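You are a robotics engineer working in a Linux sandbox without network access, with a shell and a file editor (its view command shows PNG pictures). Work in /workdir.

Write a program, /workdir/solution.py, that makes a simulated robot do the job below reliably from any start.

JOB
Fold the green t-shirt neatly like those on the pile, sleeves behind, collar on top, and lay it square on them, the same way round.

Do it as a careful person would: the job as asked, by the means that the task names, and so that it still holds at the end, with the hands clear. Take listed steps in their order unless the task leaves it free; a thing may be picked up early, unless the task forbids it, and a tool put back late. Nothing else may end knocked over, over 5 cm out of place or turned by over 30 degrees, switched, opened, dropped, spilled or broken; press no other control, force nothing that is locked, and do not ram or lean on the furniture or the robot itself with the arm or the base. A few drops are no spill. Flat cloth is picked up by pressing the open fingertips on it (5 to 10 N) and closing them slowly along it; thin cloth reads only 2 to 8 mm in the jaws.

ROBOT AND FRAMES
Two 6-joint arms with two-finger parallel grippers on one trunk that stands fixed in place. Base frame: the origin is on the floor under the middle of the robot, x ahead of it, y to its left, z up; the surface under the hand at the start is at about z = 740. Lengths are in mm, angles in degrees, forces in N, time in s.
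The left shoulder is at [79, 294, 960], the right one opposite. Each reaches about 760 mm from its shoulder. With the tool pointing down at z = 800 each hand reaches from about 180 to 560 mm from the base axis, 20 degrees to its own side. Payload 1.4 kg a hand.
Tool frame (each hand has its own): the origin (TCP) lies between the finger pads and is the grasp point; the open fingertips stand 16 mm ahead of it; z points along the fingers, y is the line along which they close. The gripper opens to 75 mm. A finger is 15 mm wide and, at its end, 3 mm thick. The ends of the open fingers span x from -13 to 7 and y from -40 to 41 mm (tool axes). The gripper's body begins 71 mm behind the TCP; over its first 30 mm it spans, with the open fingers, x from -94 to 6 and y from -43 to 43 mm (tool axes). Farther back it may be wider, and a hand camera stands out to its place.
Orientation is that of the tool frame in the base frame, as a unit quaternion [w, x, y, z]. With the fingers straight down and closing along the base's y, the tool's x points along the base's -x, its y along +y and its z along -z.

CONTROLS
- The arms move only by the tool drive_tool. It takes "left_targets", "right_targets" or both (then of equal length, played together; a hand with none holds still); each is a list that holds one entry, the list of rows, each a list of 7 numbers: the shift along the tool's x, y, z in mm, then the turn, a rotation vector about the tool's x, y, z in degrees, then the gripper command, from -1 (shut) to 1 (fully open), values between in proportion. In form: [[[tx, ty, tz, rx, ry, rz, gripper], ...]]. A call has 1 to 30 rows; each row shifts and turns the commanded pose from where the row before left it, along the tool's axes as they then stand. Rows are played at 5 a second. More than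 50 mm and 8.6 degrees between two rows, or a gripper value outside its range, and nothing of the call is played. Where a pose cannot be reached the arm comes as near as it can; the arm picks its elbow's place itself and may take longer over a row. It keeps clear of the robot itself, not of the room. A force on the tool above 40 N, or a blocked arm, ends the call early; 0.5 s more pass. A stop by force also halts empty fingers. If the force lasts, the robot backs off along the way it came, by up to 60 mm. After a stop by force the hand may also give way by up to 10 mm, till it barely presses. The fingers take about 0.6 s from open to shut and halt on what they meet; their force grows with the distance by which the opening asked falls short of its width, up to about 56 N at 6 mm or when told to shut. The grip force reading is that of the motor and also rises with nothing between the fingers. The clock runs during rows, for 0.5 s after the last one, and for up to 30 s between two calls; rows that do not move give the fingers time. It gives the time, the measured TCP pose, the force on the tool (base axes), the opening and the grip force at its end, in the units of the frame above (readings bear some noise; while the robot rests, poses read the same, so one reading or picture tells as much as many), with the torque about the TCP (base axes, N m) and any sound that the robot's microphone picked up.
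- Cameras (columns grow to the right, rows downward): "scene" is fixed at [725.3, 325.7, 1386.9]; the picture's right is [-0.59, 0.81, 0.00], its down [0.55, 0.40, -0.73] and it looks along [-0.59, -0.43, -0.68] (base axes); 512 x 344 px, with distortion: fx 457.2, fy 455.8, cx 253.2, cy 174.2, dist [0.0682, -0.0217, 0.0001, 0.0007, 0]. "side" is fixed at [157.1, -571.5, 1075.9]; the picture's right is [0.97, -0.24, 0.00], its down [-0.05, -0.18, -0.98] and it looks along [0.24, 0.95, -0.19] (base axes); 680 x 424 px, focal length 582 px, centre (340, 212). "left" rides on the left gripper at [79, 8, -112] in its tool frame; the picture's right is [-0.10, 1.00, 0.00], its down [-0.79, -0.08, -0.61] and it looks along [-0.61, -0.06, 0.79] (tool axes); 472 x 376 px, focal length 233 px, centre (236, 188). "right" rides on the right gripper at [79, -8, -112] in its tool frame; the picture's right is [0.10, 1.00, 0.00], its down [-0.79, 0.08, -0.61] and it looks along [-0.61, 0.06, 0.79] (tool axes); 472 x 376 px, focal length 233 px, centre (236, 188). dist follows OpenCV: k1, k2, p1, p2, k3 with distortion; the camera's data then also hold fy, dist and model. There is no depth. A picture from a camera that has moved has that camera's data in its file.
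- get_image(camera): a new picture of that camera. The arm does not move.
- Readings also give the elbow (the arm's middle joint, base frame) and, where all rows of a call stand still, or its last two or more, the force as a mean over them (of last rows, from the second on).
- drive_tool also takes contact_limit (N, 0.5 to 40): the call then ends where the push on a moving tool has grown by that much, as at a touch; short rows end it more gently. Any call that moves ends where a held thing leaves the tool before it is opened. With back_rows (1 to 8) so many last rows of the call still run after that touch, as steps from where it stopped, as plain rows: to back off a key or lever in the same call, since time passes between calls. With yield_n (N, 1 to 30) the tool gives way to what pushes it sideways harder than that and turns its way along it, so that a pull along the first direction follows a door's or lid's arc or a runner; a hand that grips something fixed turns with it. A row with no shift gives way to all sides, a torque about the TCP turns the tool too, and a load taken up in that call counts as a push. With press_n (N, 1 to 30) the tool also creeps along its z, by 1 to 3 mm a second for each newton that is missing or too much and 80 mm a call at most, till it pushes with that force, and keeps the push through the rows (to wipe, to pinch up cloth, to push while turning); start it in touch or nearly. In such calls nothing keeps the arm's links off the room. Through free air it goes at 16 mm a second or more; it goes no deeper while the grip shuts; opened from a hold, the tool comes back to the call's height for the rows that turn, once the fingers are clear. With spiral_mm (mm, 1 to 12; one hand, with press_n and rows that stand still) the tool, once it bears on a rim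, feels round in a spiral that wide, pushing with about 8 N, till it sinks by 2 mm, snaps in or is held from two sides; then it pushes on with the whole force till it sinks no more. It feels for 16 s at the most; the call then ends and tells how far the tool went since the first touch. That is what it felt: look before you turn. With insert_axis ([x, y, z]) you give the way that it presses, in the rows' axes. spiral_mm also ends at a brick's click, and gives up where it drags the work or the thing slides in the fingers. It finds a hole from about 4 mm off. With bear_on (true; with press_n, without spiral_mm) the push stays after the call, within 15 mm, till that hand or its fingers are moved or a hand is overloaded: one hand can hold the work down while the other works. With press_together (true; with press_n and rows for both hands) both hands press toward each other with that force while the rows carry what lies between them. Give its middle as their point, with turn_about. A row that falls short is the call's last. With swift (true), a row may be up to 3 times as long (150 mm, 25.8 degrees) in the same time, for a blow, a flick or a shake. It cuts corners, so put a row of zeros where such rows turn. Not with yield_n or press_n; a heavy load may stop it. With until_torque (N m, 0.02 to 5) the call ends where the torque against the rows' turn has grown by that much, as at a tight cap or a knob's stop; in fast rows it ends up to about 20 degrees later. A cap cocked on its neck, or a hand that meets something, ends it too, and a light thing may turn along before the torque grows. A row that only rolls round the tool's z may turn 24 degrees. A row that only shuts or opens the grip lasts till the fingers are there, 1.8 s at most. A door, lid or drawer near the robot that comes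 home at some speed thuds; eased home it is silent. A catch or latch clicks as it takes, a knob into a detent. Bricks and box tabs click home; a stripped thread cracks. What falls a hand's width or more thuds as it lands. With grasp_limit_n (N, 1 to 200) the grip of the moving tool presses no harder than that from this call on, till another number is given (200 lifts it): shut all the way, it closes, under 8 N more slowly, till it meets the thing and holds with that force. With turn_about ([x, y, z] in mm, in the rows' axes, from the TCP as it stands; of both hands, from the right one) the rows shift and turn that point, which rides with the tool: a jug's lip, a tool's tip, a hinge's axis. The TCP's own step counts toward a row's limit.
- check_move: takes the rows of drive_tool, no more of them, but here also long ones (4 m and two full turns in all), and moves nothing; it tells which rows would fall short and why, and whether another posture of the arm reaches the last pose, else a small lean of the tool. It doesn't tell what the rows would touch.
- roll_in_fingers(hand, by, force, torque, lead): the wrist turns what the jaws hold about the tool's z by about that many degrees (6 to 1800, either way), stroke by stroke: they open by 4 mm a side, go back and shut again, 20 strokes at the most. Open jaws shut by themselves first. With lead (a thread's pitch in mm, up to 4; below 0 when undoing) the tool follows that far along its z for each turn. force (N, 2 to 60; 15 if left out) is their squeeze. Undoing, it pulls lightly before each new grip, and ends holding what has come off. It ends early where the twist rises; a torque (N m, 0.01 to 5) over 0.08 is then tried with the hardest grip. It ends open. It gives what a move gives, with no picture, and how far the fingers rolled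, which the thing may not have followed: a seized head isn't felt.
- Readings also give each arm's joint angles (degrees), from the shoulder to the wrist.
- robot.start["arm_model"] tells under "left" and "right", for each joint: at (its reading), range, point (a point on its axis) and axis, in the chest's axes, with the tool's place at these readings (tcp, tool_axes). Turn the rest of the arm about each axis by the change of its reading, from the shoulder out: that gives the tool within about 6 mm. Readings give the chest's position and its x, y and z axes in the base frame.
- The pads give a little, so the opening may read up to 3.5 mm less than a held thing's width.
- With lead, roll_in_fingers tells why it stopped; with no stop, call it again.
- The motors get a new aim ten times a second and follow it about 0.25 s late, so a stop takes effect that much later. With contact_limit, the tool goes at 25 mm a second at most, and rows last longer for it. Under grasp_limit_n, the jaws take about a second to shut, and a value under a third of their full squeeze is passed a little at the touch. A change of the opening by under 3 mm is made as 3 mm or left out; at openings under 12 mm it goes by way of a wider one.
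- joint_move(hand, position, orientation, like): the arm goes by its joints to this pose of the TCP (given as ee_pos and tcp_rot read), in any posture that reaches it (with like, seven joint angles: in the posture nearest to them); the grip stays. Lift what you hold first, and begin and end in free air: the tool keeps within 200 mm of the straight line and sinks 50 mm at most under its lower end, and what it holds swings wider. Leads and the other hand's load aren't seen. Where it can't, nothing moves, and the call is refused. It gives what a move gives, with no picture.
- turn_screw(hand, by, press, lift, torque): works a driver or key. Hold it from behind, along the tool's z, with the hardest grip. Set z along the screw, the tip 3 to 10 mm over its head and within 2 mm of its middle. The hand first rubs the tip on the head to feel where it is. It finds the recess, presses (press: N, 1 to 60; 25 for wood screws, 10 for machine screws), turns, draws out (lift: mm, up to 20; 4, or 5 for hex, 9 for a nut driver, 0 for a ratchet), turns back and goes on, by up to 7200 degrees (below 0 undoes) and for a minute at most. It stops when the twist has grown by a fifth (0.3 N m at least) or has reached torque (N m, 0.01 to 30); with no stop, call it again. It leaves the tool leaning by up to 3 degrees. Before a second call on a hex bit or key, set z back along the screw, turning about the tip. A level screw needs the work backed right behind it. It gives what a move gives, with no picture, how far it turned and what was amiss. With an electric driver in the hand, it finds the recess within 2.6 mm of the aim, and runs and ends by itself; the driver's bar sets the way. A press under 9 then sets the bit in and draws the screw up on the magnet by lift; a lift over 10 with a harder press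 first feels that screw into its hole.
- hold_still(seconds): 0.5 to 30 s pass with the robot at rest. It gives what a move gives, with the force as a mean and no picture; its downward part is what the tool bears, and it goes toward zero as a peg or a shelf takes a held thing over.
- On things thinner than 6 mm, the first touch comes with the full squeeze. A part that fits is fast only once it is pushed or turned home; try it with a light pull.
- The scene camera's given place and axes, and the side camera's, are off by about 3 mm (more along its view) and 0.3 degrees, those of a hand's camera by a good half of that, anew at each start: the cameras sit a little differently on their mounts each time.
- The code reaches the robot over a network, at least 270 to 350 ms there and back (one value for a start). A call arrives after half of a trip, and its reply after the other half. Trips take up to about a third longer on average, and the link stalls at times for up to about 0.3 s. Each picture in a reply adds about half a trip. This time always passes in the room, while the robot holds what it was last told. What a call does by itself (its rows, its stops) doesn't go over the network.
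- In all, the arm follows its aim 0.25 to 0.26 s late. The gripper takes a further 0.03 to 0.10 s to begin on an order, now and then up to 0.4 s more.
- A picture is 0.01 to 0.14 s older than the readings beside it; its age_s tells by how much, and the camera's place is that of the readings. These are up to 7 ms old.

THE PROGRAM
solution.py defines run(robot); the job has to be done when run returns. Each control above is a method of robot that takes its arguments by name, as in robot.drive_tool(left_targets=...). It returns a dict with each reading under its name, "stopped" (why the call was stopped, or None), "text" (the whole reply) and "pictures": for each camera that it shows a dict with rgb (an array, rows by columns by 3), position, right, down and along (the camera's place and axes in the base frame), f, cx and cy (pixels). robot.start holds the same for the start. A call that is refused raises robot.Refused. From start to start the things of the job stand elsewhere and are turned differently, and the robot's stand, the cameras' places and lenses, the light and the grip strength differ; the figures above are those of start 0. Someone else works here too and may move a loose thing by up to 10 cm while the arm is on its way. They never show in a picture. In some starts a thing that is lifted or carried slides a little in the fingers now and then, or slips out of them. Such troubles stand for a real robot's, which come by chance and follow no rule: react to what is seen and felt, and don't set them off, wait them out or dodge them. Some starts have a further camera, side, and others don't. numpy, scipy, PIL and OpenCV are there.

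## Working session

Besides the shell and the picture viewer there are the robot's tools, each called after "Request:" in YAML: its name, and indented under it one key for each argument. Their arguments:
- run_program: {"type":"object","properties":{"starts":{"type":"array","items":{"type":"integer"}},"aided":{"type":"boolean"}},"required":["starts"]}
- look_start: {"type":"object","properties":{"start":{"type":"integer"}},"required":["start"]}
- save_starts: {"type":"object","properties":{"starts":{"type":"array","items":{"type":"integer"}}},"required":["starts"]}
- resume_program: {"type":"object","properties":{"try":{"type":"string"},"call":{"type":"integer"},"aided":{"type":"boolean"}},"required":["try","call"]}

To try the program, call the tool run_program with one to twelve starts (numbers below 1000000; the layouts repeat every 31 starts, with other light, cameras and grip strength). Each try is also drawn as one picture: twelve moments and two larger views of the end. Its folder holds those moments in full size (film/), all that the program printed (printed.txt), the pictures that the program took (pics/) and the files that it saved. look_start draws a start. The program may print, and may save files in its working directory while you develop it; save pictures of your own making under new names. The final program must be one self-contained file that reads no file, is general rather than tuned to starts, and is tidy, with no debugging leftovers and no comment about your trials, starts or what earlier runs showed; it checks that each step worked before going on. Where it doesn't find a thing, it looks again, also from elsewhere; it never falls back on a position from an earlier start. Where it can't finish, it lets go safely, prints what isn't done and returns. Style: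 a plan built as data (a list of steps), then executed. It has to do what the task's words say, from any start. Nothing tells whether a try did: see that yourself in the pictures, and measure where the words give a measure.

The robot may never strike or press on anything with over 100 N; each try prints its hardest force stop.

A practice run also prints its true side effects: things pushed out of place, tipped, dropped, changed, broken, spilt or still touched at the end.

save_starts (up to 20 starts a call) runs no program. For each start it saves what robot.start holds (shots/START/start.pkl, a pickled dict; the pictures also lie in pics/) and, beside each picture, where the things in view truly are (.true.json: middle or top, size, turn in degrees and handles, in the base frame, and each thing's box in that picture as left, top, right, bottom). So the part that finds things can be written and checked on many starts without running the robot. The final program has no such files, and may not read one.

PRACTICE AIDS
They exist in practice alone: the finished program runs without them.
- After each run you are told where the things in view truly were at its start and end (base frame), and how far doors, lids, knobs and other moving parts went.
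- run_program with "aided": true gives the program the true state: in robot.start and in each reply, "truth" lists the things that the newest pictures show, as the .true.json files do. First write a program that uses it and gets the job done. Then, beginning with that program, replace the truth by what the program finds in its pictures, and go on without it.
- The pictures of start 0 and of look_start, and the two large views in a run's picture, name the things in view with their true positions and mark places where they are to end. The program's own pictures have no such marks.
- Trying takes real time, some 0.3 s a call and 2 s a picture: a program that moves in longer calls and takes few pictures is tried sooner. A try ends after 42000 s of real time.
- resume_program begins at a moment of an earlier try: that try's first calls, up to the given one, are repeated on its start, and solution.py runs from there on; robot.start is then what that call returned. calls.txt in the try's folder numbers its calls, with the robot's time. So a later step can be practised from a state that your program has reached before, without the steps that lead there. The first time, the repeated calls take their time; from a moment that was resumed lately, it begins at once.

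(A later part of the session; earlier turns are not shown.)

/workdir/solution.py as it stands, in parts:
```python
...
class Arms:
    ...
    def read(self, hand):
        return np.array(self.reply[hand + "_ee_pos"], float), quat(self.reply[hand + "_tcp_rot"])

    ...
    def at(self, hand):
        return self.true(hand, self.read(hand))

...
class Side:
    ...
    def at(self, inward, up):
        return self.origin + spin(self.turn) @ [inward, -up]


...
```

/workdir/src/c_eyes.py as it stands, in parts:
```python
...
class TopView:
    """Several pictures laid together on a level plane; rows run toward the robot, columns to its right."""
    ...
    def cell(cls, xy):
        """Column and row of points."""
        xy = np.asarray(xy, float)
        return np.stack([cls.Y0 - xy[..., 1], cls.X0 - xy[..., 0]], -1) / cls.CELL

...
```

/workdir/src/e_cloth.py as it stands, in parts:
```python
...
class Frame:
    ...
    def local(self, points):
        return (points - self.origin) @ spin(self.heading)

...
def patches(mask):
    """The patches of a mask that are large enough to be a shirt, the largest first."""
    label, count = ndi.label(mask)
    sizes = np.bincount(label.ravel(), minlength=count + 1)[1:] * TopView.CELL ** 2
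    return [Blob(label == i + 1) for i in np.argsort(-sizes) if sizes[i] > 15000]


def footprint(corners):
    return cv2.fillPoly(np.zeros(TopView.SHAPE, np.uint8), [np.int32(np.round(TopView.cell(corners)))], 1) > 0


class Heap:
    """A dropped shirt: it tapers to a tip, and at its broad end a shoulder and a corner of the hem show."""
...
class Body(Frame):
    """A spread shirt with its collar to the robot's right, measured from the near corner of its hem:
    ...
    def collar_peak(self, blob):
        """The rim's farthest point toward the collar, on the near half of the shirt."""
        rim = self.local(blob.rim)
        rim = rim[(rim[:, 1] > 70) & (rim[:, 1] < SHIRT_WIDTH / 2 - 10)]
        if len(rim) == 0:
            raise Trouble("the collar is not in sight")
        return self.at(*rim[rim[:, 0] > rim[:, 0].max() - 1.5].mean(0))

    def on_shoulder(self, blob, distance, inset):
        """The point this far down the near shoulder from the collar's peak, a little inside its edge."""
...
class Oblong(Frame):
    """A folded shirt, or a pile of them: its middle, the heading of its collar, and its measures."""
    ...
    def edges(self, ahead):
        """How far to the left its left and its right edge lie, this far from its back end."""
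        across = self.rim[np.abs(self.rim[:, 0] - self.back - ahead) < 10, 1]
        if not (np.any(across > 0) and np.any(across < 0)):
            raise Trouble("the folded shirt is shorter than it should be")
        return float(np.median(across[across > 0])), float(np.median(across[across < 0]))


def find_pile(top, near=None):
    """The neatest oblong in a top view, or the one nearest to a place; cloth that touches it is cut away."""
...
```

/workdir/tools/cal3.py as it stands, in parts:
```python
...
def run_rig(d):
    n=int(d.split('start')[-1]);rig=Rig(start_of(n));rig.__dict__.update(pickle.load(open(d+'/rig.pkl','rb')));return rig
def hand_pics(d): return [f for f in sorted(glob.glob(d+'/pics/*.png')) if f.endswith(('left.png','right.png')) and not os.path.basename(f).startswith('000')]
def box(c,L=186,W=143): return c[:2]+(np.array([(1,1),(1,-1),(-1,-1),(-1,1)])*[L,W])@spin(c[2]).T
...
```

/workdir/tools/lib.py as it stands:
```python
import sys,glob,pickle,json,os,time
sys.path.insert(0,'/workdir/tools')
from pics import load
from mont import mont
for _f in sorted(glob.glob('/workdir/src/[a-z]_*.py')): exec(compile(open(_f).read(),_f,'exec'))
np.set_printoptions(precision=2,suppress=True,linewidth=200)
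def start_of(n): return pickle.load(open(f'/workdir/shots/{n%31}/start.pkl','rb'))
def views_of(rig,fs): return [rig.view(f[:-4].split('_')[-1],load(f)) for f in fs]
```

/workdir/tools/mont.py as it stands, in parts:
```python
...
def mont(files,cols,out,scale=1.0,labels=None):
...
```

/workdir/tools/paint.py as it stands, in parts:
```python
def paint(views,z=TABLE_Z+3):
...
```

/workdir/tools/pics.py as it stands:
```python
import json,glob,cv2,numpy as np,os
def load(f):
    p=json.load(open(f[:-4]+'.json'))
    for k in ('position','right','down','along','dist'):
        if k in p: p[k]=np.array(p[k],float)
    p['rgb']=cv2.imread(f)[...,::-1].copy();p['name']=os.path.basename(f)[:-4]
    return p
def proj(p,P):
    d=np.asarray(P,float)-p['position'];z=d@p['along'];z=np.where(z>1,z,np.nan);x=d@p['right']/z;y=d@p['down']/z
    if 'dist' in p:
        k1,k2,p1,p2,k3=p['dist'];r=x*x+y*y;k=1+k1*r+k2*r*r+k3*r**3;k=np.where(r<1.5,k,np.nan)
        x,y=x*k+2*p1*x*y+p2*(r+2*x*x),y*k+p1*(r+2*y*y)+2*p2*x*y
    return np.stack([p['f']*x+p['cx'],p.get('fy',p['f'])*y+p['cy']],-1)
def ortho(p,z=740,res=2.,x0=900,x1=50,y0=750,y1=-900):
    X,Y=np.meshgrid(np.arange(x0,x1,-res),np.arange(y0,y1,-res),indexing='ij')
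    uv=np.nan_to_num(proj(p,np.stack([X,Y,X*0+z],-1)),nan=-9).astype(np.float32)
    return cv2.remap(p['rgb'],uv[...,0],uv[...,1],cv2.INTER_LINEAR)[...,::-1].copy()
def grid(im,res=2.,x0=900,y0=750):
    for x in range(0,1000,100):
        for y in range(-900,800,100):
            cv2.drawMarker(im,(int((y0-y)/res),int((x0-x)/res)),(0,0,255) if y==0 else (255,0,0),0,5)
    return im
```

```bash
cd /workdir && for f in e6 e8 e9 e14 e16 e18 e19; do echo "#### $f"; cat exp/$f.py; done
```

```text
#### e6
def heap_points(d):
    P0=np.array([334+193j,448+83j,302+122j,417+260j,537+116j]);P=np.array([complex(*p) for p in d.corners()])
    r=np.vdot(P0-P0.mean(),P-P.mean());r/=abs(r)
    def f(x,y): z=(complex(x,y)-P0.mean())*r+P.mean();return np.array([z.real,z.imag])
    return f,np.degrees(np.angle(r))
def both(d,path,yc,D,**k): return d.carry({h:[(w[0],yc+SIGN[h]*D/2,w[1]) for w in path] for h in HANDS},**k)
@guarded
def run(robot):
    WALL[0]=2400
    d=Dev(robot);a=d.a;yc=min(130,d.rig.table[3]-330)
    f,rot=heap_points(d);sh=f(550,200)
    if np.linalg.norm(sh-[60,-300])>605:
        goal=np.array([min(sh[0],480),0]);goal[1]=-300+np.sqrt(590**2-(goal[0]-60)**2);goal[1]=min(goal[1],sh[1])
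        tip=f(385,-132);d.pinch({'right':(tip,rot)},open_=.8)
        d.carry({'right':[(*tip,790),(*(tip+(goal-sh)*1.15),790)]});d.release(['right']);d.top()
        f,rot=heap_points(d);sh=f(550,200)
    d.pinch({'right':(sh,rot+19)})
    p=a.aim('right')[0]
    d.carry({'right':[(p[0],p[1],830),(p[0]+10,p[1]-70,950)]});d.snap()
    H1,H2,S1,S2,N=d.corners();a.look('left')
    d.pinch({'left':(H1+12*compass(rot),rot-20)},open_=.3)
    p=a.aim('right')[0]
    d.carry({'right':[(p[0],p[1]-40,980),(420,yc-190,1050,0)],'left':[(*a.aim('left')[0][:2],850),(420,yc+190,1050,0)]})
    D=d.stretch((420,yc,1050),(0,1,0),490,660)+5;d.snap();d.truth()
    both(d,[(380,1290),(275,1280)],yc,D);d.snap();d.truth()
    both(d,[(270,1200),(380,1080),(580,880),(690,785)],yc,D)
    d.snap();d.release(HANDS);top,t=d.top()
    s=Side(blobs(top)[0],d.rig.table);log('side',s.origin,s.turn,s.fit,s.miss.round())
    if DRY: s.origin,s.turn=np.array([320,yc+290.]),0
    elif s.fit<.7: return
    d.pinch({'left':(s.at(110,20),s.turn+90),'right':(s.at(110,613),s.turn+90)},open_=.3)
    d.carry({h:[a.aim(h)[0]+[0,0,60]] for h in HANDS})
    D=d.stretch((420,yc,950),(0,1,0),590,700,20)+5;d.snap();d.truth()
    both(d,[(380,1270),(275,1260)],yc,D);d.snap();d.truth()
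    both(d,[(260,1190),(340,1110),(580,880),(680,790),(690,772)],yc,D)
    d.snap();d.release(HANDS);top,t=d.top()
#### e8
@guarded
def run(robot):
    WALL[0]=2400
    d=Dev(robot,'014_start0');a=d.a;yc=150
    d.pinch({'left':((440,550),86),'right':((368,-50),86)},open_=.2)
    d.carry({h:[a.aim(h)[0]+[0,0,60]] for h in HANDS})
    D=d.stretch((400,yc+40,950),(0,1,0),610,700,15)-3;d.snap()
    both(d,[(380,1250),(275,1240)],yc,D);d.snap();d.truth()
    both(d,[(255,1180),(335,1100),(560,880),(650,790),(665,772)],yc,D)
    d.snap();d.release(HANDS);top,t=d.top()
    op3(d,top)
#### e9
@guarded
def run(robot):
    WALL[0]=2400
    d=Dev(robot,'016_start0');a=d.a;yc=150;D=636
    both(d,[(310,1255),(345,1243),(550,1038)],yc,D);d.snap()
    both(d,[(470,955),(400,860),(375,815)],yc,D);d.snap()
    both(d,[(300,785),(288,772)],yc,D)
    d.snap();d.release(HANDS);top,t=d.top()
#### e14
def clear(d,ways):
    if DRY: return True
    rows={}
    for h,path in d.a.route(ways,150.,20.).items():
        p0,R0=d.a.sent[h];rows[h+'_targets']=[[]]
        for p,R,g in path: rows[h+'_targets'][0].append([float(v) for v in (*R0.T@(p-p0),*rotvec(R0.T@R),g)]);p0,R0=p,R
    t=d.robot.check_move(**rows)['text'];log('check',t[:150]);return 'short' not in t
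@guarded
def run(robot):
    WALL[0]=2400
    d=Dev(robot,'017_start0');a=d.a;d.head0=-90;d.period=360
    d.pinch({'right':((330,165),0)},open_=1.)
    Rr=tool(10,45,80)
    a.move({'right':[(np.array([330,155,770.]),Rr,None)]})
    for yaw,lean in ((0,0),(0,-10),(-15,0),(-25,10),(-35,20)):
        R=tool(yaw,lean);p=np.array([502,165,740.])-TIP*R[:,2]
        if clear(d,{'left':[(p+UP*100,R,1.),(p-UP*10,R,1.)]}): break
    d.grasp_tool=lambda *k:(yaw,lean)
    d.pinch({'left':((502,165),0)},open_=1.)
    D=180
    a.move({'left':[(np.array([504,165,810.]),tool(yaw,15,-40),None),(np.array([504,130,880.]),tool(0,25,-50),None)],'right':[(np.array([328,165,810.]),Rr,None),(np.array([328,115,880.]),tool(15,40,75),None)]});d.snap()
    pair(d,[(420,40,1020,-70),(450,30,1100,-45)],D);d.snap()
    pair(d,[(540,90,1140,-15),(630,120,1135,0)],D);d.snap();d.truth()
    pair(d,[(610,120,1075,0),(335,120,800,0),(300,120,778,0)],D);d.snap()
    d.release(HANDS,g=0);d.top()
#### e16
@guarded
def run(robot):
    WALL[0]=2400
    d=Dev(robot,'023_start0');a=d.a
    a.posture({'left':[-25,5,75,84,90,60]});c=pile(d)
    slide(d,c,np.array([420,-225,8.]));c=pile(d)
    if DRY: c=np.array([430,-240,8.])
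    d.yaw={'left':-90,'right':90};d.head0=0;D=176
    R={h:turn([0,-1,0],8)@tool(d.yaw[h],20) for h in HANDS}
    P=lambda h,x,z,g:(np.array([x,126+SIGN[h]*D/2,z])-TIP*R[h][:,2],R[h],g)
    a.move({h:[P(h,289,850,.5)] for h in HANDS},75,swift=True)
    a.move({h:[P(h,289,z,.5) for z in (785,760,748,736)] for h in HANDS});d.snap('left','right')
    a.move({h:[P(h,289+16*t,736,.5-1.5*min(t,1)) for t in np.arange(1,10)/8] for h in HANDS});d.snap('left','right')
    D+=4
    pair(d,[(320,126,830,0),(470,70,1050,0)],D);d.snap()
    u=compass(c[2]);at=lambda s,z:(*(c[:2]+s*u),z,c[2])
    pair(d,[(540,-40,1170,4),at(175,1180)],D);d.snap();d.truth()
    pair(d,[at(160,1115),at(-125,840),at(-160,817)],D);d.snap()
    d.release(HANDS,g=0);d.top();pile(d)
#### e18
def push(d,c,goal,lean=22):
    a=d.a;v=goal[:2]-c[:2];dist=np.linalg.norm(v);n=int(dist/40)+1;way=np.linspace(c,goal,n+1)
    off=np.clip(-143*np.tan(np.radians(wrap(heading(v)-(c[2]+goal[2])/2+90))),-90,90);log('off',off)
    def P(k,out,z):
        R=tool(way[k,2]+90,-lean);p=way[k,:2]+spin(way[k,2])@[off,143+7+out];return (np.array([*p,z])-TIP*R[:,2],R,1.)
    log([round(float(slack('right',*P(k,0,743)[:2]))) for k in range(n+1)])
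    a.move({'right':[P(0,35,860)]},75,swift=True);a.move({'right':[P(0,35,z) for z in (790,765,752,743)]});d.snap('right')
    a.move({'right':[P(0,0,743)]+[P(k,0,743) for k in range(1,n+1)]},22.);d.snap('right','scene');a.move({'right':[P(n,30,750),P(n,45,860)]})
@guarded
def run(robot):
    WALL[0]=2400
    d=Dev(robot,'025_start0');a=d.a
    a.posture({'left':[-25,5,75,84,90,60]});c=pile(d)
    if DRY: c=np.array([441,-244,13.])
    push(d,c,np.array([508,-434,6.]));pile(d);d.snap()
    for q in ([-15,5,75,84,90,0],[-15,5,75,84,90,90],[-10,20,60,84,90,0]):
        a.posture({'right':q});a.look('right')
    d.truth('right')
#### e19
def sweep_q(j): return [j,22,58,84,66,90+j]
@guarded
def run(robot):
    WALL[0]=900
    rig=Rig(robot.start);a=Arms(robot,rig);V=[];T={}
    def look(h):
        r=robot.get_image(camera=h)
        for t in r.get('truth',[]): T[t['name'][:6]+(str(int(t['centre'][2])//20) if t['name'].startswith('folded') else '')]=t
        return rig.view(h,r['pictures'][h])
    for q in SURVEY:
        a.posture({h:q for h in HANDS});V+=[look(h) for h in HANDS]
    for l,r in ((14,-50),(-8,-30),(-30,-8),(-50,14)):
        a.posture({'left':sweep_q(l),'right':sweep_q(r)});V+=[look(h) for h in HANDS]
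    V.append(look('scene'));share=rig.fit(V);log('fit',share,rig.x);pickle.dump(rig.__dict__,open('rig.pkl','wb'))
    out=[dict(T)];d=Dev.__new__(Dev);d.a=a;d.rig=rig;d.robot=robot
    f,rot=heap_points(d);c=T.get('folded38',{'centre':[500,-400]})['centre']
    for h,xy,yaw,z in (('right',f(385,-132),rot,860),('left',f(346,193),rot-20,850),('right',np.array(c[:2]),0,880)):
        a.posture({k:[-25,5,75,84,90,60] for k in HANDS if k!=h})
        y,lean=d.grasp_tool(h,xy,yaw);R=tool(y,lean)
        a.move({h:[(np.array([*xy,z]),steer(h,R,[np.array([*xy,z])],[y])[0],.6)]},75,swift=True);look(h);out.append(dict(T))
    a.posture({h:[0,5,75,84,90,0] for h in HANDS});look('right');look('left');out.append(dict(T))
    pickle.dump(out,open('truth.pkl','wb'))
    print('fit %.2f'%share,[ (k,rnd(np.subtract(out[-1][k].get('centre',out[-1][k].get('neck')),v.get('centre',v.get('neck'))))) for k,v in out[0].items() if k.startswith(('green','folded'))])
```

```bash
cd /workdir && ls runs | tr '\n' ' ' && for r in 013_start0 014_start0 016_start0 017_start0 023_start0 025_start0; do echo; echo $r; ls runs/$r | tr '\n' ' '; done; echo; cat tools/mont.py tools/paint.py tools/cal3.py tools/t1.py; cat runs/016_start0/log.txt | cut -c1-260; cat runs/017_start0/log.txt | cut -c1-260
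```

```text
003_start5 004_start0 005_start0 006_start0 007_start0 007_start11 007_start19 007_start23 007_start24 007_start31 008_start0 008_start124 008_start31 008_start62 008_start93 009_start0 009_start124 009_start155 009_start186 009_start217 009_start31 009_start62 009_start93 010_start0 011_start0 011_start31 011_start62 011_start93 012_start0 013_start0 013_start4 014_start0 015_start4 016_start0 017_start0 018_start0 019_start0 020_start0 021_start0 022_start0 023_start0 024_start0 025_start0 026_start0 027_start0 028_start310 028_start311 028_start312 028_start313 028_start314 028_start315 028_start316 028_start317 028_start318 028_start319 028_start320 028_start321 
013_start0
calls.txt film film.png log.txt pics printed.txt rig.pkl solution.py states.pkl top00.pkl top00.png top01.pkl top01.png 
014_start0
calls.txt film film.png log.txt pics printed.txt rig.pkl solution.py states.pkl top00.pkl top00.png 
016_start0
calls.txt film film.png log.txt pics printed.txt rig.pkl solution.py states.pkl top00.pkl top00.png 
017_start0
calls.txt film film.png log.txt pics printed.txt rig.pkl solution.py states.pkl top00.pkl top00.png 
023_start0
calls.txt film film.png log.txt pics printed.txt rig.pkl solution.py states.pkl top00.pkl top00.png 
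025_start0
calls.txt film film.png log.txt pics printed.txt rig.pkl solution.py states.pkl top00.pkl top00.png 
import sys,cv2,numpy as np
def mont(files,cols,out,scale=1.0,labels=None):
    ims=[cv2.imread(f) if isinstance(f,str) else f for f in files]
    ims=[cv2.resize(i,None,fx=scale,fy=scale,interpolation=cv2.INTER_AREA if scale<1 else cv2.INTER_CUBIC) for i in ims]
    h=max(i.shape[0] for i in ims);w=max(i.shape[1] for i in ims)
    rows=(len(ims)+cols-1)//cols
    M=np.zeros((rows*h,cols*w,3),np.uint8)
    for k,i in enumerate(ims):
        if i.ndim==2: i=cv2.cvtColor(i,cv2.COLOR_GRAY2BGR)
        i=i.copy()
        l=labels[k] if labels else (files[k].split('/')[-1][:-4] if isinstance(files[k],str) else str(k))
        cv2.putText(i,l,(3,14),0,0.5,(0,0,0),3);cv2.putText(i,l,(3,14),0,0.5,(0,255,255),1)
        M[k//cols*h:k//cols*h+i.shape[0],k%cols*w:k%cols*w+i.shape[1]]=i
    cv2.imwrite(out,M)
if __name__=='__main__':
    mont(sys.argv[4:],int(sys.argv[2]),sys.argv[1],float(sys.argv[3]))
def paint(views,z=TABLE_Z+3):
    T=TopView;rows,cols=np.indices(T.SHAPE,dtype=np.float32);grid=np.stack([T.X0-T.CELL*rows,T.Y0-T.CELL*cols,np.full_like(rows,z)],-1)
    colour=np.zeros(T.SHAPE+(3,),np.float32);total=np.zeros(T.SHAPE,np.float32)
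    for v in views:
        uv=v.project(grid);w,g,y=v.classes();inner=cv2.distanceTransform(np.pad(np.uint8(v.unblocked()),1),cv2.DIST_L2,3)[1:-1,1:-1]
        L=cv2.remap(np.dstack([w|g|y,np.minimum(inner/10,1)]).astype(np.float32),uv,None,cv2.INTER_LINEAR)
        ray=grid-np.float32(v.pose[0]);far=np.linalg.norm(ray,axis=-1);weight=L[...,1]*(np.abs(ray[...,2])/far)**6*(2.2*v.f[0]/far)**2
        level=np.median(v.rgb[w],axis=0) if w.sum()>500 else np.median(v.rgb,axis=(0,1))
        rgb=cv2.remap(v.rgb,uv,None,cv2.INTER_CUBIC)*np.float32([190,150,105]/(level+1))
        sharp=np.float32(weight**6*(.02+ndi.maximum_filter(L[...,0],9))**3);colour+=rgb*sharp[...,None];total+=sharp
    return np.ascontiguousarray(np.uint8(np.clip(colour/(total[...,None]+1e-30),0,255))[...,::-1])
exec(open('/workdir/tools/lib.py').read())
def run_rig(d):
    n=int(d.split('start')[-1]);rig=Rig(start_of(n));rig.__dict__.update(pickle.load(open(d+'/rig.pkl','rb')));return rig
def hand_pics(d): return [f for f in sorted(glob.glob(d+'/pics/*.png')) if f.endswith(('left.png','right.png')) and not os.path.basename(f).startswith('000')]
def box(c,L=186,W=143): return c[:2]+(np.array([(1,1),(1,-1),(-1,-1),(-1,1)])*[L,W])@spin(c[2]).T
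if __name__=='__main__':
  ims=[]
  for d in sorted(glob.glob('runs/028_*')):
    rig=run_rig(d);fs=hand_pics(d);T=pickle.load(open(d+'/truth.pkl','rb'))[0];V=views_of(rig,fs[20:28])
    tv=TopView(V,rig.table);im=tv.rgb[...,::-1].copy();t=T['green ']
    cs=cv2.findContours(np.uint8(tv.cloth),cv2.RETR_EXTERNAL,cv2.CHAIN_APPROX_NONE)[0];cv2.drawContours(im,cs,-1,(255,0,0),1)
    for p in t['own_corners']+[t['neck']]: cv2.circle(im,np.int32(tv.cell(p[:2])),2,(0,0,255),-1)
    t=T['folded38'];cv2.polylines(im,[np.int32(tv.cell(box(np.r_[t['centre'][:2],t['yaw']+90])))],True,(0,0,255))
    ims.append(im[60:450,20:830]);print(d[-3:],rig.x[:5].round(1),rig.x[5:11].round(1),rig.x[17:23].round(1))
  mont(ims,3,'v/a.png',1.,[str(i) for i in range(12)])
exec(open('/workdir/tools/cal3.py').read().split("if __name__")[0])
exec(open('/workdir/tools/paint.py').read())
ims=[]
for d in sorted(glob.glob(sys.argv[1])):
    rig=run_rig(d);fs=hand_pics(d);T=pickle.load(open(d+'/truth.pkl','rb'))[0];V=views_of(rig,fs[20:28]);t0=time.time()
    hi=TopView(V,rig.table,779);t1=time.time();p=find_pile(hi);t2=time.time();tv=TopView(V,rig.table);b=patches(tv.cloth&~footprint(p.box(p.length+40,p.width+30)))[0];H=Heap(b)
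    im=paint(V);t=T['folded38']
    for q in (H.tip,H.shoulder,H.hem,b.middle,*[p.at(*k) for k in p.peaks]): cv2.circle(im,np.int32(tv.cell(q)),3,(0,0,255),-1)
    cv2.polylines(im,[np.int32(tv.cell(p.box(p.length,p.width)))],True,(255,0,0));ims.append(im[60:420,120:800])
    print(d[-3:],'%.1f %.1f'%(t1-t0,t2-t1),'err',(p.origin-t['centre'][:2]).round(),round(p.heading-t['yaw']-90,1),'L W',round(p.length),round(p.width),'neck %.0f dip %.0f fill %.2f'%(p.neck,p.dip,p.fill),'axis',round(H.axis))
mont(ims,3,'v/a.png',1.,[str(i) for i in range(len(ims))])
resumed 014_start0 113.3 [[1, 1, -2], [3, 1, 0]] {'left': 1.0, 'right': 1.0}
pinch left [440, 550] asked 86 yaw 83 lean 0.0
pinch right [368, -50] asked 86 yaw 84 lean 0.0
116.3s real   2 rows 9  | l [441, 546, 858] lean 0 err [1, -4, 2] F [-1, -1, 0] gap 45.4 | r [370, -50, 862] lean 1 err [3, 0, 6] F [1, 1, 2] gap 45.0
117.9s real   6 rows 4  | l [444, 551, 760] lean 0 err [4, 1, 13] F [-2, -1, 5] gap 45.4 | r [371, -48, 758] lean 0 err [3, 2, 12] F [1, 1, 6] gap 45.0
121.3s real  41 rows 8  | l [444, 550, 760] lean 0 err [4, 1, 13] F [-3, -2, 4] gap 3.6 | r [373, -48, 758] lean 0 err [5, 2, 12] F [0, -1, 5] gap 3.2
123.5s real  18 rows 2  | l [436, 545, 796] lean 1 err [-4, -5, -10] F [-1, 0, -3] gap 3.6 | r [367, -53, 799] lean 0 err [0, -3, -7] F [-1, 0, -2] gap 3.2
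125.1s real  18 rows 4  | l [398, 494, 942] lean 1 err [-2, -1, -8] F [1, 0, -3] gap 3.6 | r [401, -112, 942] lean 0 err [1, 3, -8] F [-3, 0, -5] gap 3.2
126.2s real  11 rows 1  | l [400, 498, 948] lean 0 err [0, -5, -2] F [-4, -4, -3] gap 3.6 | r [404, -118, 947] lean 0 err [4, 5, -3] F [6, 5, 3] gap 3.2
127.2s real  12 rows 1  | l [400, 503, 953] lean 0 err [0, -7, 3] F [-6, -5, -3] gap 3.6 | r [403, -124, 946] lean 0 err [3, 6, -4] F [4, 5, 0] gap 3.2
128.3s real   9 rows 1  | l [399, 506, 952] lean 1 err [-1, -11, 2] F [-10, -10, -4] gap 3.6 | r [403, -128, 947] lean 1 err [3, 9, -3] F [4, 5, 1] gap 3.2
129.4s real   7 rows 1  | l [398, 510, 951] lean 2 err [-2, -15, 2] F [-6, -8, -3] gap 3.6 | r [404, -132, 946] lean 1 err [4, 13, -3] F [5, 7, 1] gap 3.2
D 670 642.3771349341325
134.0s real  39 rows 14  | l [276, 464, 1237] lean 49 err [1, -6, -3] F [2, -3, -2] gap 3.4 | r [276, -163, 1238] lean 50 err [1, 6, -2] F [3, 1, 4] gap 3.0
TRUTH [[277, 498, 882], [271, 489, 1153], [247, -59, 1046], [296, -23, 759]] [276, -168, 1098] 0.1 1244.0
140.3s real  60 rows 19  | l [663, 464, 776] lean 32 err [-2, -5, 4] F [-16, -4, 1] gap 3.4 | r [664, -162, 776] lean 29 err [-1, 8, 4] F [-15, -1, 1] gap 3.0
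143.1s real  15 rows 5  | l [661, 467, 823] lean 32 err [-4, -3, -19] F [-1, 0, -2] gap 30.4 | r [664, -167, 832] lean 28 err [-1, 3, -10] F [-5, -1, 0] gap 30.0
146.0s real   2 rows 10  | l [411, 267, 1097] lean 18 err [5, 2, 2] F [0, 1, 1] gap 75.0 | r [401, -253, 1093] lean 15 err [5, 2, 0] F [6, 2, 4] gap 75.0
148.2s real   1 rows 2  | l [400, 200, 1123] lean 26 err [3, 2, 0] F [1, 1, 3] gap 75.0 | r [392, -202, 1115] lean 24 err [3, -1, -2] F [-2, 0, 0] gap 75.0
150.5s real   1 rows 2  | l [384, 97, 1119] lean 25 err [-3, 2, -1] F [-3, 1, -2] gap 75.0 | r [382, -105, 1112] lean 22 err [-1, -1, 1] F [-6, -3, -6] gap 75.0
TRUTH [[339, 497, 742], [593, 483, 746], [481, -62, 753], [299, -20, 741]] [547, -172, 742] 0.72 774.0
side [321.5 484.9] -0.5999999999999999 0.5747126436781609 [0, 0, 0, 0, 0, 1, 1, 1, 1, 1, 3, 5, 7, 13, 22, 22, 23, 10, 4, 4, 4, 2, 2, 2, 1, 1, 1, 1, 2, 2, 3, 2, 2, 2, 2, 2, 2, 2, 2, 1, 1, 4, 5, 5, 7, 7, 8, 5, 17, 15, 10, 15, 17, 16, 16, 16, 17, 22, 29, 36, 44, 
wall 398
resumed 016_start0 134.0 [[-1, 6, 3], [-1, -6, 2]] {'left': np.float64(-1.0), 'right': np.float64(-1.0)}
136.8s real  47 rows 10  | l [545, 462, 1037] lean 43 err [-5, -6, -1] F [-5, -2, -2] gap 3.4 | r [544, -162, 1038] lean 44 err [-6, 6, 0] F [2, 1, 1] gap 3.0
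140.7s real  61 rows 10  | l [378, 462, 819] lean 33 err [3, -6, 4] F [1, -1, 3] gap 3.4 | r [379, -165, 820] lean 35 err [3, 3, 6] F [-1, 0, 3] gap 3.0
143.2s real  36 rows 3  | l [293, 462, 775] lean 28 err [5, -6, 3] F [2, -4, 4] gap 3.4 | r [295, -163, 779] lean 30 err [7, 5, 7] F [0, -1, 2] gap 3.0
145.9s real  33 rows 5  | l [288, 463, 838] lean 28 err [0, -5, -4] F [1, -1, -4] gap 30.4 | r [286, -170, 839] lean 28 err [-2, -2, -3] F [0, -1, -3] gap 30.0
148.9s real   2 rows 10  | l [405, 267, 1095] lean 17 err [-1, 2, 0] F [-4, 2, -5] gap 75.0 | r [396, -253, 1094] lean 15 err [0, 2, 1] F [-1, 1, -1] gap 75.0
151.0s real   1 rows 2  | l [398, 200, 1124] lean 26 err [1, 2, 1] F [-5, 1, -5] gap 75.0 | r [388, -202, 1118] lean 24 err [-1, -1, 0] F [-6, 2, -6] gap 75.0
153.2s real   1 rows 2  | l [385, 96, 1121] lean 25 err [-2, 1, 1] F [-4, 1, -3] gap 75.0 | r [379, -106, 1112] lean 22 err [-4, -2, 1] F [-7, -2, -6] gap 75.0
TRUTH [[483, 496, 742], [366, 477, 742], [440, -67, 756], [359, 1, 741]] [433, -171, 742] 0.52 771.0
wall 537
```

```bash
cd /workdir && python3 - <<'E'
import cv2,sys
sys.path.insert(0,'tools')
from mont import mont
fs=['013_start0/top00','013_start0/top01','014_start0/top00','015_start4/top00','017_start0/top00','023_start0/top00']
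ims=[cv2.imread('runs/%s.png'%f)[40:440,60:760] for f in fs]
mont(ims,2,'v/a.png',1.,fs)
E
cat runs/013_start0/log.txt | cut -c1-230 | tail -42; cat runs/014_start0/log.txt | cut -c1-230; cat tools/lib.py
```

```text
fit 0.9032907991940899 [ 195.4  891.5 -704.1  590.    -0.4    0.3   -1.     0.5   -1.1   -1.2    6.1    0.1   -0.2   -1.4   -0.1   -0.2    0.     0.    -0.5    0.3    0.4    1.5   -0.    -0.1    0.1   -0.4    0.1    0.
   -0.     0.    -0.5    0.7   -0.3    0.1   -0.1]
TRUTH [[334, 193, 741], [448, 83, 745], [302, 122, 744], [417, 260, 741]] [537, 116, 741] 0.24 818.0
pinch right [385, -132] asked 0 yaw 2 lean 0.0
 28.4s real   2 rows 5  | r [388, -132, 862] lean 0 err [3, 0, 6] F [5, 2, 1] gap 68.0
 30.0s real  14 rows 4  | r [390, -128, 762] lean 1 err [5, 4, 17] F [1, 0, 8] gap 67.8
 32.9s real  61 rows 8  | r [391, -122, 761] lean 2 err [6, 10, 15] F [-3, 0, 6] gap 6.3
 35.2s real  49 rows 5  | r [306, -226, 788] lean 0 err [2, 5, -2] F [4, 3, -2] gap 6.1
 37.0s real  38 rows 5  | r [302, -229, 855] lean 0 err [-3, 2, -5] F [1, 0, -2] gap 30.0
 39.2s real  12 rows 6  | l [407, 263, 1093] lean 16 err [1, -2, -3] F [6, -2, 5] gap 75.0 | r [397, -254, 1088] lean 14 err [1, 0, -6] F [-2, 0, -5] gap 75.0
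 41.5s real   1 rows 2  | l [399, 199, 1120] lean 26 err [2, 1, -3] F [2, -1, 1] gap 75.0 | r [391, -203, 1113] lean 24 err [1, -2, -4] F [-2, 1, 0] gap 75.0
 43.6s real   1 rows 2  | l [385, 97, 1120] lean 25 err [-2, 2, 0] F [-1, 0, -2] gap 75.0 | r [381, -107, 1113] lean 22 err [-1, -3, 2] F [-7, -2, -7] gap 75.0
TRUTH [[307, 106, 742], [401, -39, 745], [265, 31, 744], [457, 218, 741]] [504, 2, 741] 0.28 807.0
TRUTH [[307, 106, 742], [401, -39, 745], [265, 31, 744], [457, 218, 741]] [504, 2, 741] 0.28 807.0
pinch right [535, 79] asked 7 yaw 8 lean 35.0
 47.9s real   1 rows 6  | r [525, 74, 855] lean 39 err [-1, -4, 2] F [0, -3, 1] gap 60.0
 49.5s real  11 rows 4  | r [532, 82, 760] lean 36 err [5, 4, 17] F [-1, 0, 3] gap 60.0
 52.9s real  75 rows 8  | r [533, 84, 759] lean 36 err [6, 6, 16] F [1, 0, 3] gap 4.6
 55.4s real  53 rows 6  | r [534, 7, 933] lean 31 err [-2, 0, -17] F [0, 0, -4] gap 4.6
TRUTH [[308, 106, 742], [401, -39, 745], [265, 31, 744], [546, 31, 790]] [489, 16, 764] 0.22 950.0
pinch left [320, 104] asked -31 yaw -32 lean 0.0
 59.6s real  49 rows 7  | l [323, 102, 863] lean 0 err [3, -1, 6] F [1, 0, 2] gap 49.0
 61.2s real  33 rows 4  | l [323, 100, 763] lean 0 err [3, -3, 16] F [-3, 2, 10] gap 49.0
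 64.1s real  57 rows 8  | l [319, 95, 763] lean 2 err [0, -8, 16] F [-2, 0, 10] gap 6.7
 68.0s real  85 rows 12  | r [423, -58, 1046] lean 32 err [3, 2, -4] F [4, 3, 3] gap 4.6 | l [419, 318, 1045] lean 14 err [-1, -2, -5] F [4, -1, 1] gap 5.3
 69.2s real  27 rows 2  | l [417, 372, 1050] lean 15 err [-2, -3, 0] F [-9, -3, -7] gap 5.3 | r [419, -112, 1045] lean 32 err [-1, 3, -5] F [7, 5, 4] gap 4.6
 70.2s real  21 rows 1  | l [418, 388, 1049] lean 15 err [-2, -4, -1] F [-8, -4, -7] gap 5.3 | r [419, -129, 1046] lean 32 err [-1, 3, -4] F [5, 4, 4] gap 4.6
 71.3s real  21 rows 1  | l [416, 401, 1049] lean 15 err [-4, -9, -1] F [-6, -4, -6] gap 5.3 | r [421, -143, 1047] lean 32 err [1, 7, -3] F [4, 4, 2] gap 4.6
 72.3s real  20 rows 1  | l [415, 410, 1049] lean 15 err [-4, -17, -1] F [-7, -7, -7] gap 5.5 | r [421, -154, 1048] lean 32 err [0, 13, -2] F [4, 6, 2] gap 4.6
D 595 564.5120157735166
TRUTH [[409, 418, 1026], [536, 196, 750], [513, 105, 745], [441, -90, 916]] [436, -94, 889] 0.26 1065.0
 76.9s real  67 rows 12  | l [276, 406, 1277] lean 60 err [1, -8, -3] F [3, -5, 5] gap 5.5 | r [279, -148, 1281] lean 60 err [4, 7, 1] F [3, -1, -1] gap 4.6
TRUTH [[281, 423, 1260], [283, 406, 852], [251, -111, 747], [339, -77, 1165]] [295, -107, 1093] 0.11 1294.0
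 82.7s real  90 rows 18  | l [688, 406, 786] lean 42 err [-2, -8, 1] F [-15, -2, 2] gap 5.5 | r [689, -145, 791] lean 43 err [-1, 10, 6] F [-14, 0, 0] gap 4.6
 85.5s real  41 rows 5  | l [686, 411, 832] lean 40 err [-4, -4, -23] F [-2, -2, -4] gap 29.4 | r [687, -152, 840] lean 41 err [-3, 3, -15] F [6, 1, -2] gap 30.6
 87.5s real   4 rows 6  | l [410, 269, 1097] lean 18 err [4, 4, 2] F [2, 0, 2] gap 75.0 | r [399, -253, 1095] lean 16 err [3, 1, 2] F [3, 1, 3] gap 75.0
 89.7s real   1 rows 2  | l [400, 201, 1121] lean 26 err [3, 3, -2] F [4, 2, 3] gap 75.0 | r [391, -204, 1116] lean 24 err [2, -2, -2] F [2, 0, 0] gap 75.0
 91.8s real   1 rows 2  | l [384, 97, 1120] lean 25 err [-3, 2, 0] F [-1, 1, -2] gap 75.0 | r [381, -106, 1112] lean 22 err [-1, -2, 1] F [-2, -1, -3] gap 75.0
TRUTH [[739, 433, 742], [301, 419, 742], [259, -105, 746], [641, -57, 741]] [516, -108, 742] 0.74 791.0
side [296.5 408.8] 1.3666666666666667 0.5617977528089888 [ 0.  0.  2.  2.  1.  1.  1.  2.  0.  0.  1.  1.  1.  1.  0.  4.  4.  4.  2.  1.  2.  1.  1.  2.  2.  2.  1.  1.  1.  1.  0.  0.  0.  1.  1.  2.  2.  2.  2.  2.  3.  1.  1. 
  9. 22. 36. 38. 37. 37. 37. 33. 28. 25. 24. 30. 38. 48. nan nan nan 61. 55. 50. 43. 36. 28. 21. 15. 11. 10. 11. 11. 12. 14. 19. 23. 28. 36. 44. 48. 54. 60. 62. 66. 70. 77.]
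wall 1030
resumed 013_start0 93.4 [[3, -1, 0], [1, 0, -2]] {'left': 1.0, 'right': 1.0}
 95.2s real   1 rows 4  | r [365, -401, 1085] lean 15 err [5, 1, -1] F [3, -1, 0] gap 75.0
pinch left [470, 392] asked 90 yaw 87 lean 0.0
 97.5s real   2 rows 6  | l [467, 389, 859] lean 0 err [-3, -3, 3] F [-1, 0, -1] gap 49.0
 99.1s real   8 rows 4  | l [474, 391, 759] lean 0 err [4, -1, 13] F [0, -1, 4] gap 49.0
101.5s real  57 rows 8  | l [473, 391, 759] lean 0 err [3, -1, 13] F [-1, -1, 5] gap 3.2
103.4s real  36 rows 5  | l [490, 556, 778] lean 7 err [0, -4, 3] F [-4, -4, 0] gap 3.2
105.2s real  31 rows 5  | l [488, 555, 834] lean 7 err [-2, -5, -11] F [4, 4, -1] gap 30.2
107.2s real   6 rows 6  | l [410, 265, 1098] lean 17 err [5, 0, 2] F [4, 1, 4] gap 74.5 | r [398, -257, 1092] lean 15 err [2, -2, -1] F [4, -1, 3] gap 75.0
109.5s real   1 rows 2  | l [401, 200, 1123] lean 26 err [4, 2, -1] F [-1, 2, -1] gap 74.5 | r [392, -203, 1116] lean 24 err [2, -2, -2] F [-5, 0, -4] gap 75.0
111.8s real   1 rows 2  | l [386, 94, 1122] lean 25 err [-1, -1, 2] F [-4, 1, -5] gap 74.5 | r [380, -106, 1112] lean 22 err [-2, -2, 0] F [-2, -1, -1] gap 75.0
TRUTH [[745, 556, 742], [345, 572, 742], [263, 47, 746], [617, 67, 741]] [482, -30, 742] 0.7 786.0
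side [375.4 563.5] -7.366666666666666 0.5595238095238095 [22, 23, 23, 22, 23, 26, 25, 20, 16, 14, 12, 9, 7, 6, 4, 3, 3, 6, 12, 15, 17, 6, 4, 1, 5, 7, 11, 9, 8, 7, 6, 4, 3, 3, 1, 2, 2, 1, 1, 2, 0, 0, 1, 2, 4, 4, 5, 5, 5, 14, 27, 42
wall 1184
import sys,glob,pickle,json,os,time
sys.path.insert(0,'/workdir/tools')
from pics import load
from mont import mont
for _f in sorted(glob.glob('/workdir/src/[a-z]_*.py')): exec(compile(open(_f).read(),_f,'exec'))
np.set_printoptions(precision=2,suppress=True,linewidth=200)
def start_of(n): return pickle.load(open(f'/workdir/shots/{n%31}/start.pkl','rb'))
def views_of(rig,fs): return [rig.view(f[:-4].split('_')[-1],load(f)) for f in fs]
```

View /workdir/v/a.png

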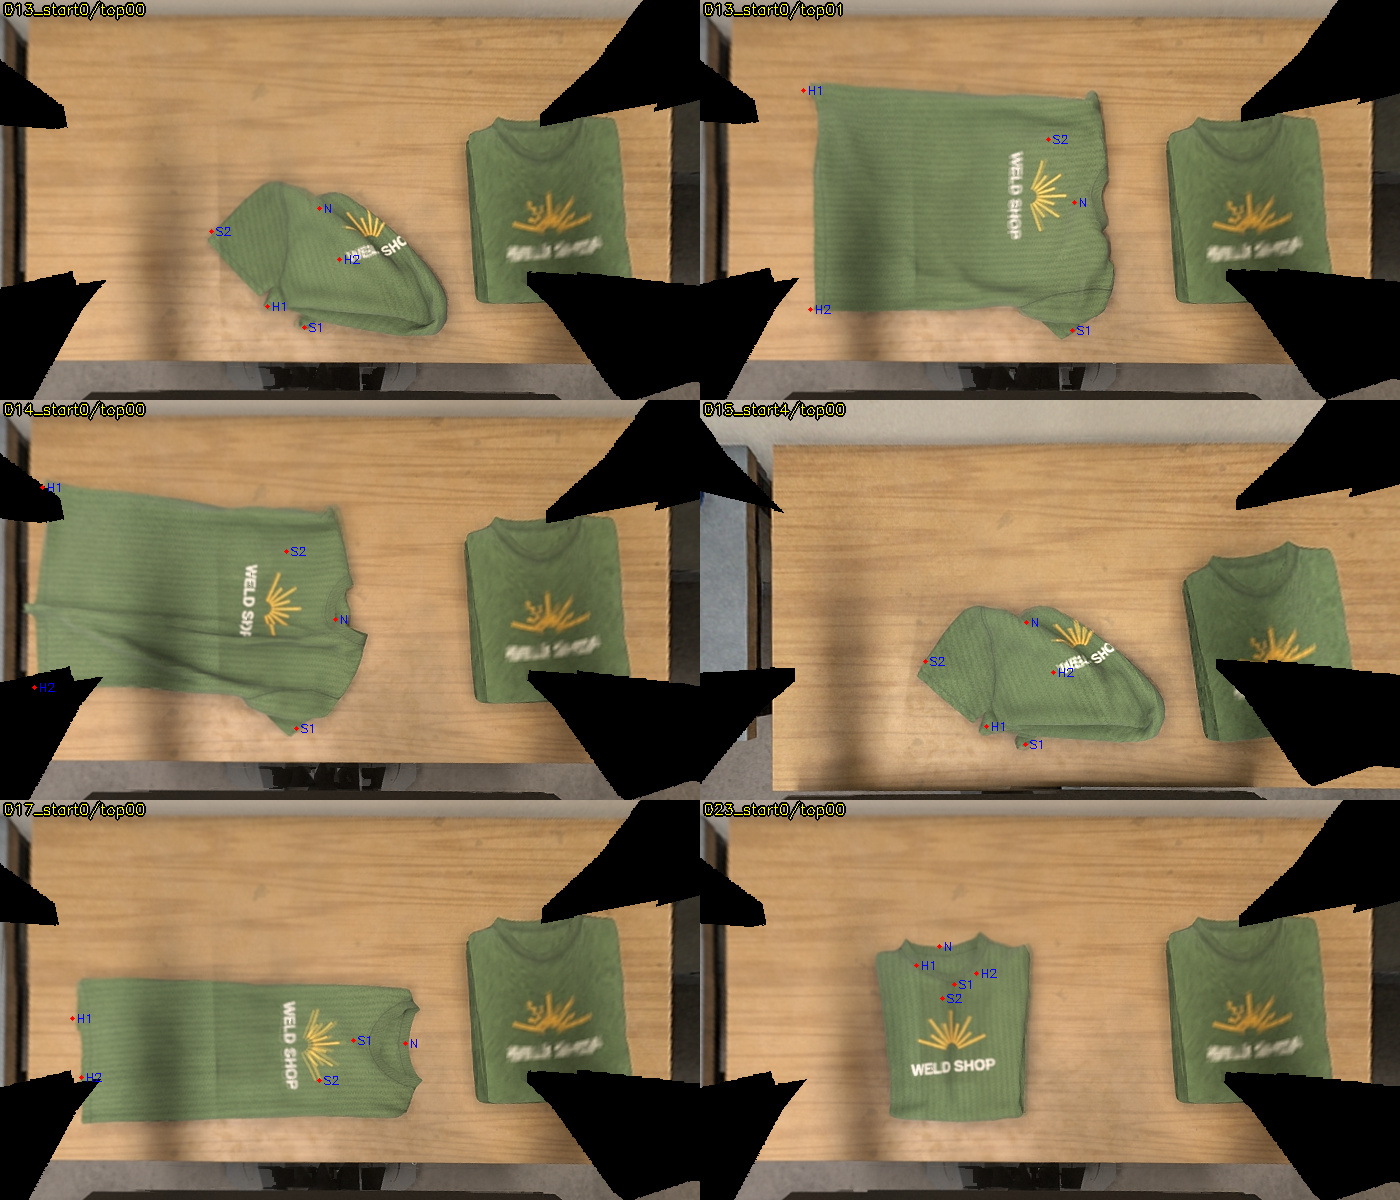

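```bash
cd /workdir && grep -n "CELL, X0" old/src_v1/c_eyes.py && cat > tools/t2.py <<'E'
exec(open('/workdir/tools/cal3.py').read().split("if __name__")[0])
exec(open('/workdir/tools/paint.py').read())
def dots(im,P,c=(0,0,255)):
    for q in P: cv2.circle(im,np.int32(TopView.cell(q)),3,c,-1)
def old(f):
    d=pickle.load(open('runs/%s.pkl'%f,'rb'));s=np.s_[20:450,OFF:OFF+830]
    return d['cloth'][s],np.ascontiguousarray(d['rgb'][s][...,::-1])
OFF=int(sys.argv[1]);ims=[]
for d in sorted(glob.glob('runs/028_*'))[:11:2]:
    rig=run_rig(d);V=views_of(rig,hand_pics(d)[20:28]);p=find_pile(TopView(V,rig.table,779));tv=TopView(V,rig.table)
    b=patches(tv.cloth&~footprint(p.box(p.length+40,p.width+30)))[0];H=Heap(b);im=paint(V);dots(im,(H.tip,H.shoulder,H.hem,b.middle));ims.append(im[60:420,120:620])
for f in ('013_start0/top00','013_start0/top01','014_start0/top00','017_start0/top00','023_start0/top00'):
    m,im=old(f);b=max(patches(m),key=lambda b:b.middle[1])
    if f[:3] in('017','023'):
        o=Oblong(b,-90 if f[:3]=='017' else 0);cv2.polylines(im,[np.int32(TopView.cell(o.box(o.length,o.width)))],True,(255,0,0));dots(im,[o.at(*k) for k in o.peaks])
        print(f,o.origin,o.heading,o.length,o.width,o.neck,o.dip,o.fill,[np.round(o.edges(a)) for a in (20,150,300,o.length-60)])
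    elif f=='013_start0/top00': H=Heap(b);dots(im,(H.tip,H.shoulder,H.hem,b.middle))
    else:
        t=time.time();B=Body(b);pk=B.collar_peak(b);dots(im,[B.origin,B.at(16,81),pk,B.on_shoulder(b,90,14),B.at(380,0),B.at(0,200)]);print(f,B.origin,B.heading,B.fit,B.local(pk),time.time()-t)
    ims.append(im[30:420,60:560])
mont(ims,4,'v/a.png',.9,[str(i) for i in range(len(ims))])
E
python3 - <<'E'
import re
print(re.findall(r'CELL, X0.*',open('/workdir/old/src_v1/c_eyes.py').read()), re.findall(r'CELL, X0.*',open('/workdir/runs/023_start0/solution.py').read()))
E
```

```text
204:    CELL, X0, Y0, SHAPE = 2., 1000., 760., (460, 880)
['CELL, X0, Y0, SHAPE = 2., 1000., 760., (460, 880)'] ['CELL, X0, Y0, SHAPE = 2., 1000., 760., (460, 880)']
```

```bash
cd /workdir && timeout 200 python3 tools/t2.py 0
```

```text
013_start0/top01 [297.1 408.9] -88.85000000000001 1.0 [596.5   73.94] 0.02548670768737793
014_start0/top00 [364.3 575.5] -95.05 0.7777777777777778 [655.4  137.93] 0.025274276733398438
017_start0/top00 [419.79 137.73] -90.28995475741533 672.7365044915861 269.4571932683441 13.404894191456922 20.9759460671753 0.989001766852895 [array([141., -87.]), array([ 139., -141.]), array([ 135., -134.]), array([ 128., -132.])]
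023_start0/top00 [464.49 129.2 ] 2.171504955532122 366.92743125414506 284.9937708538349 17.94440185091322 19.17580999522636 0.9571584087457532 [array([ 134., -133.]), array([ 140., -140.]), array([ 153., -152.]), array([ 153., -152.])]
```

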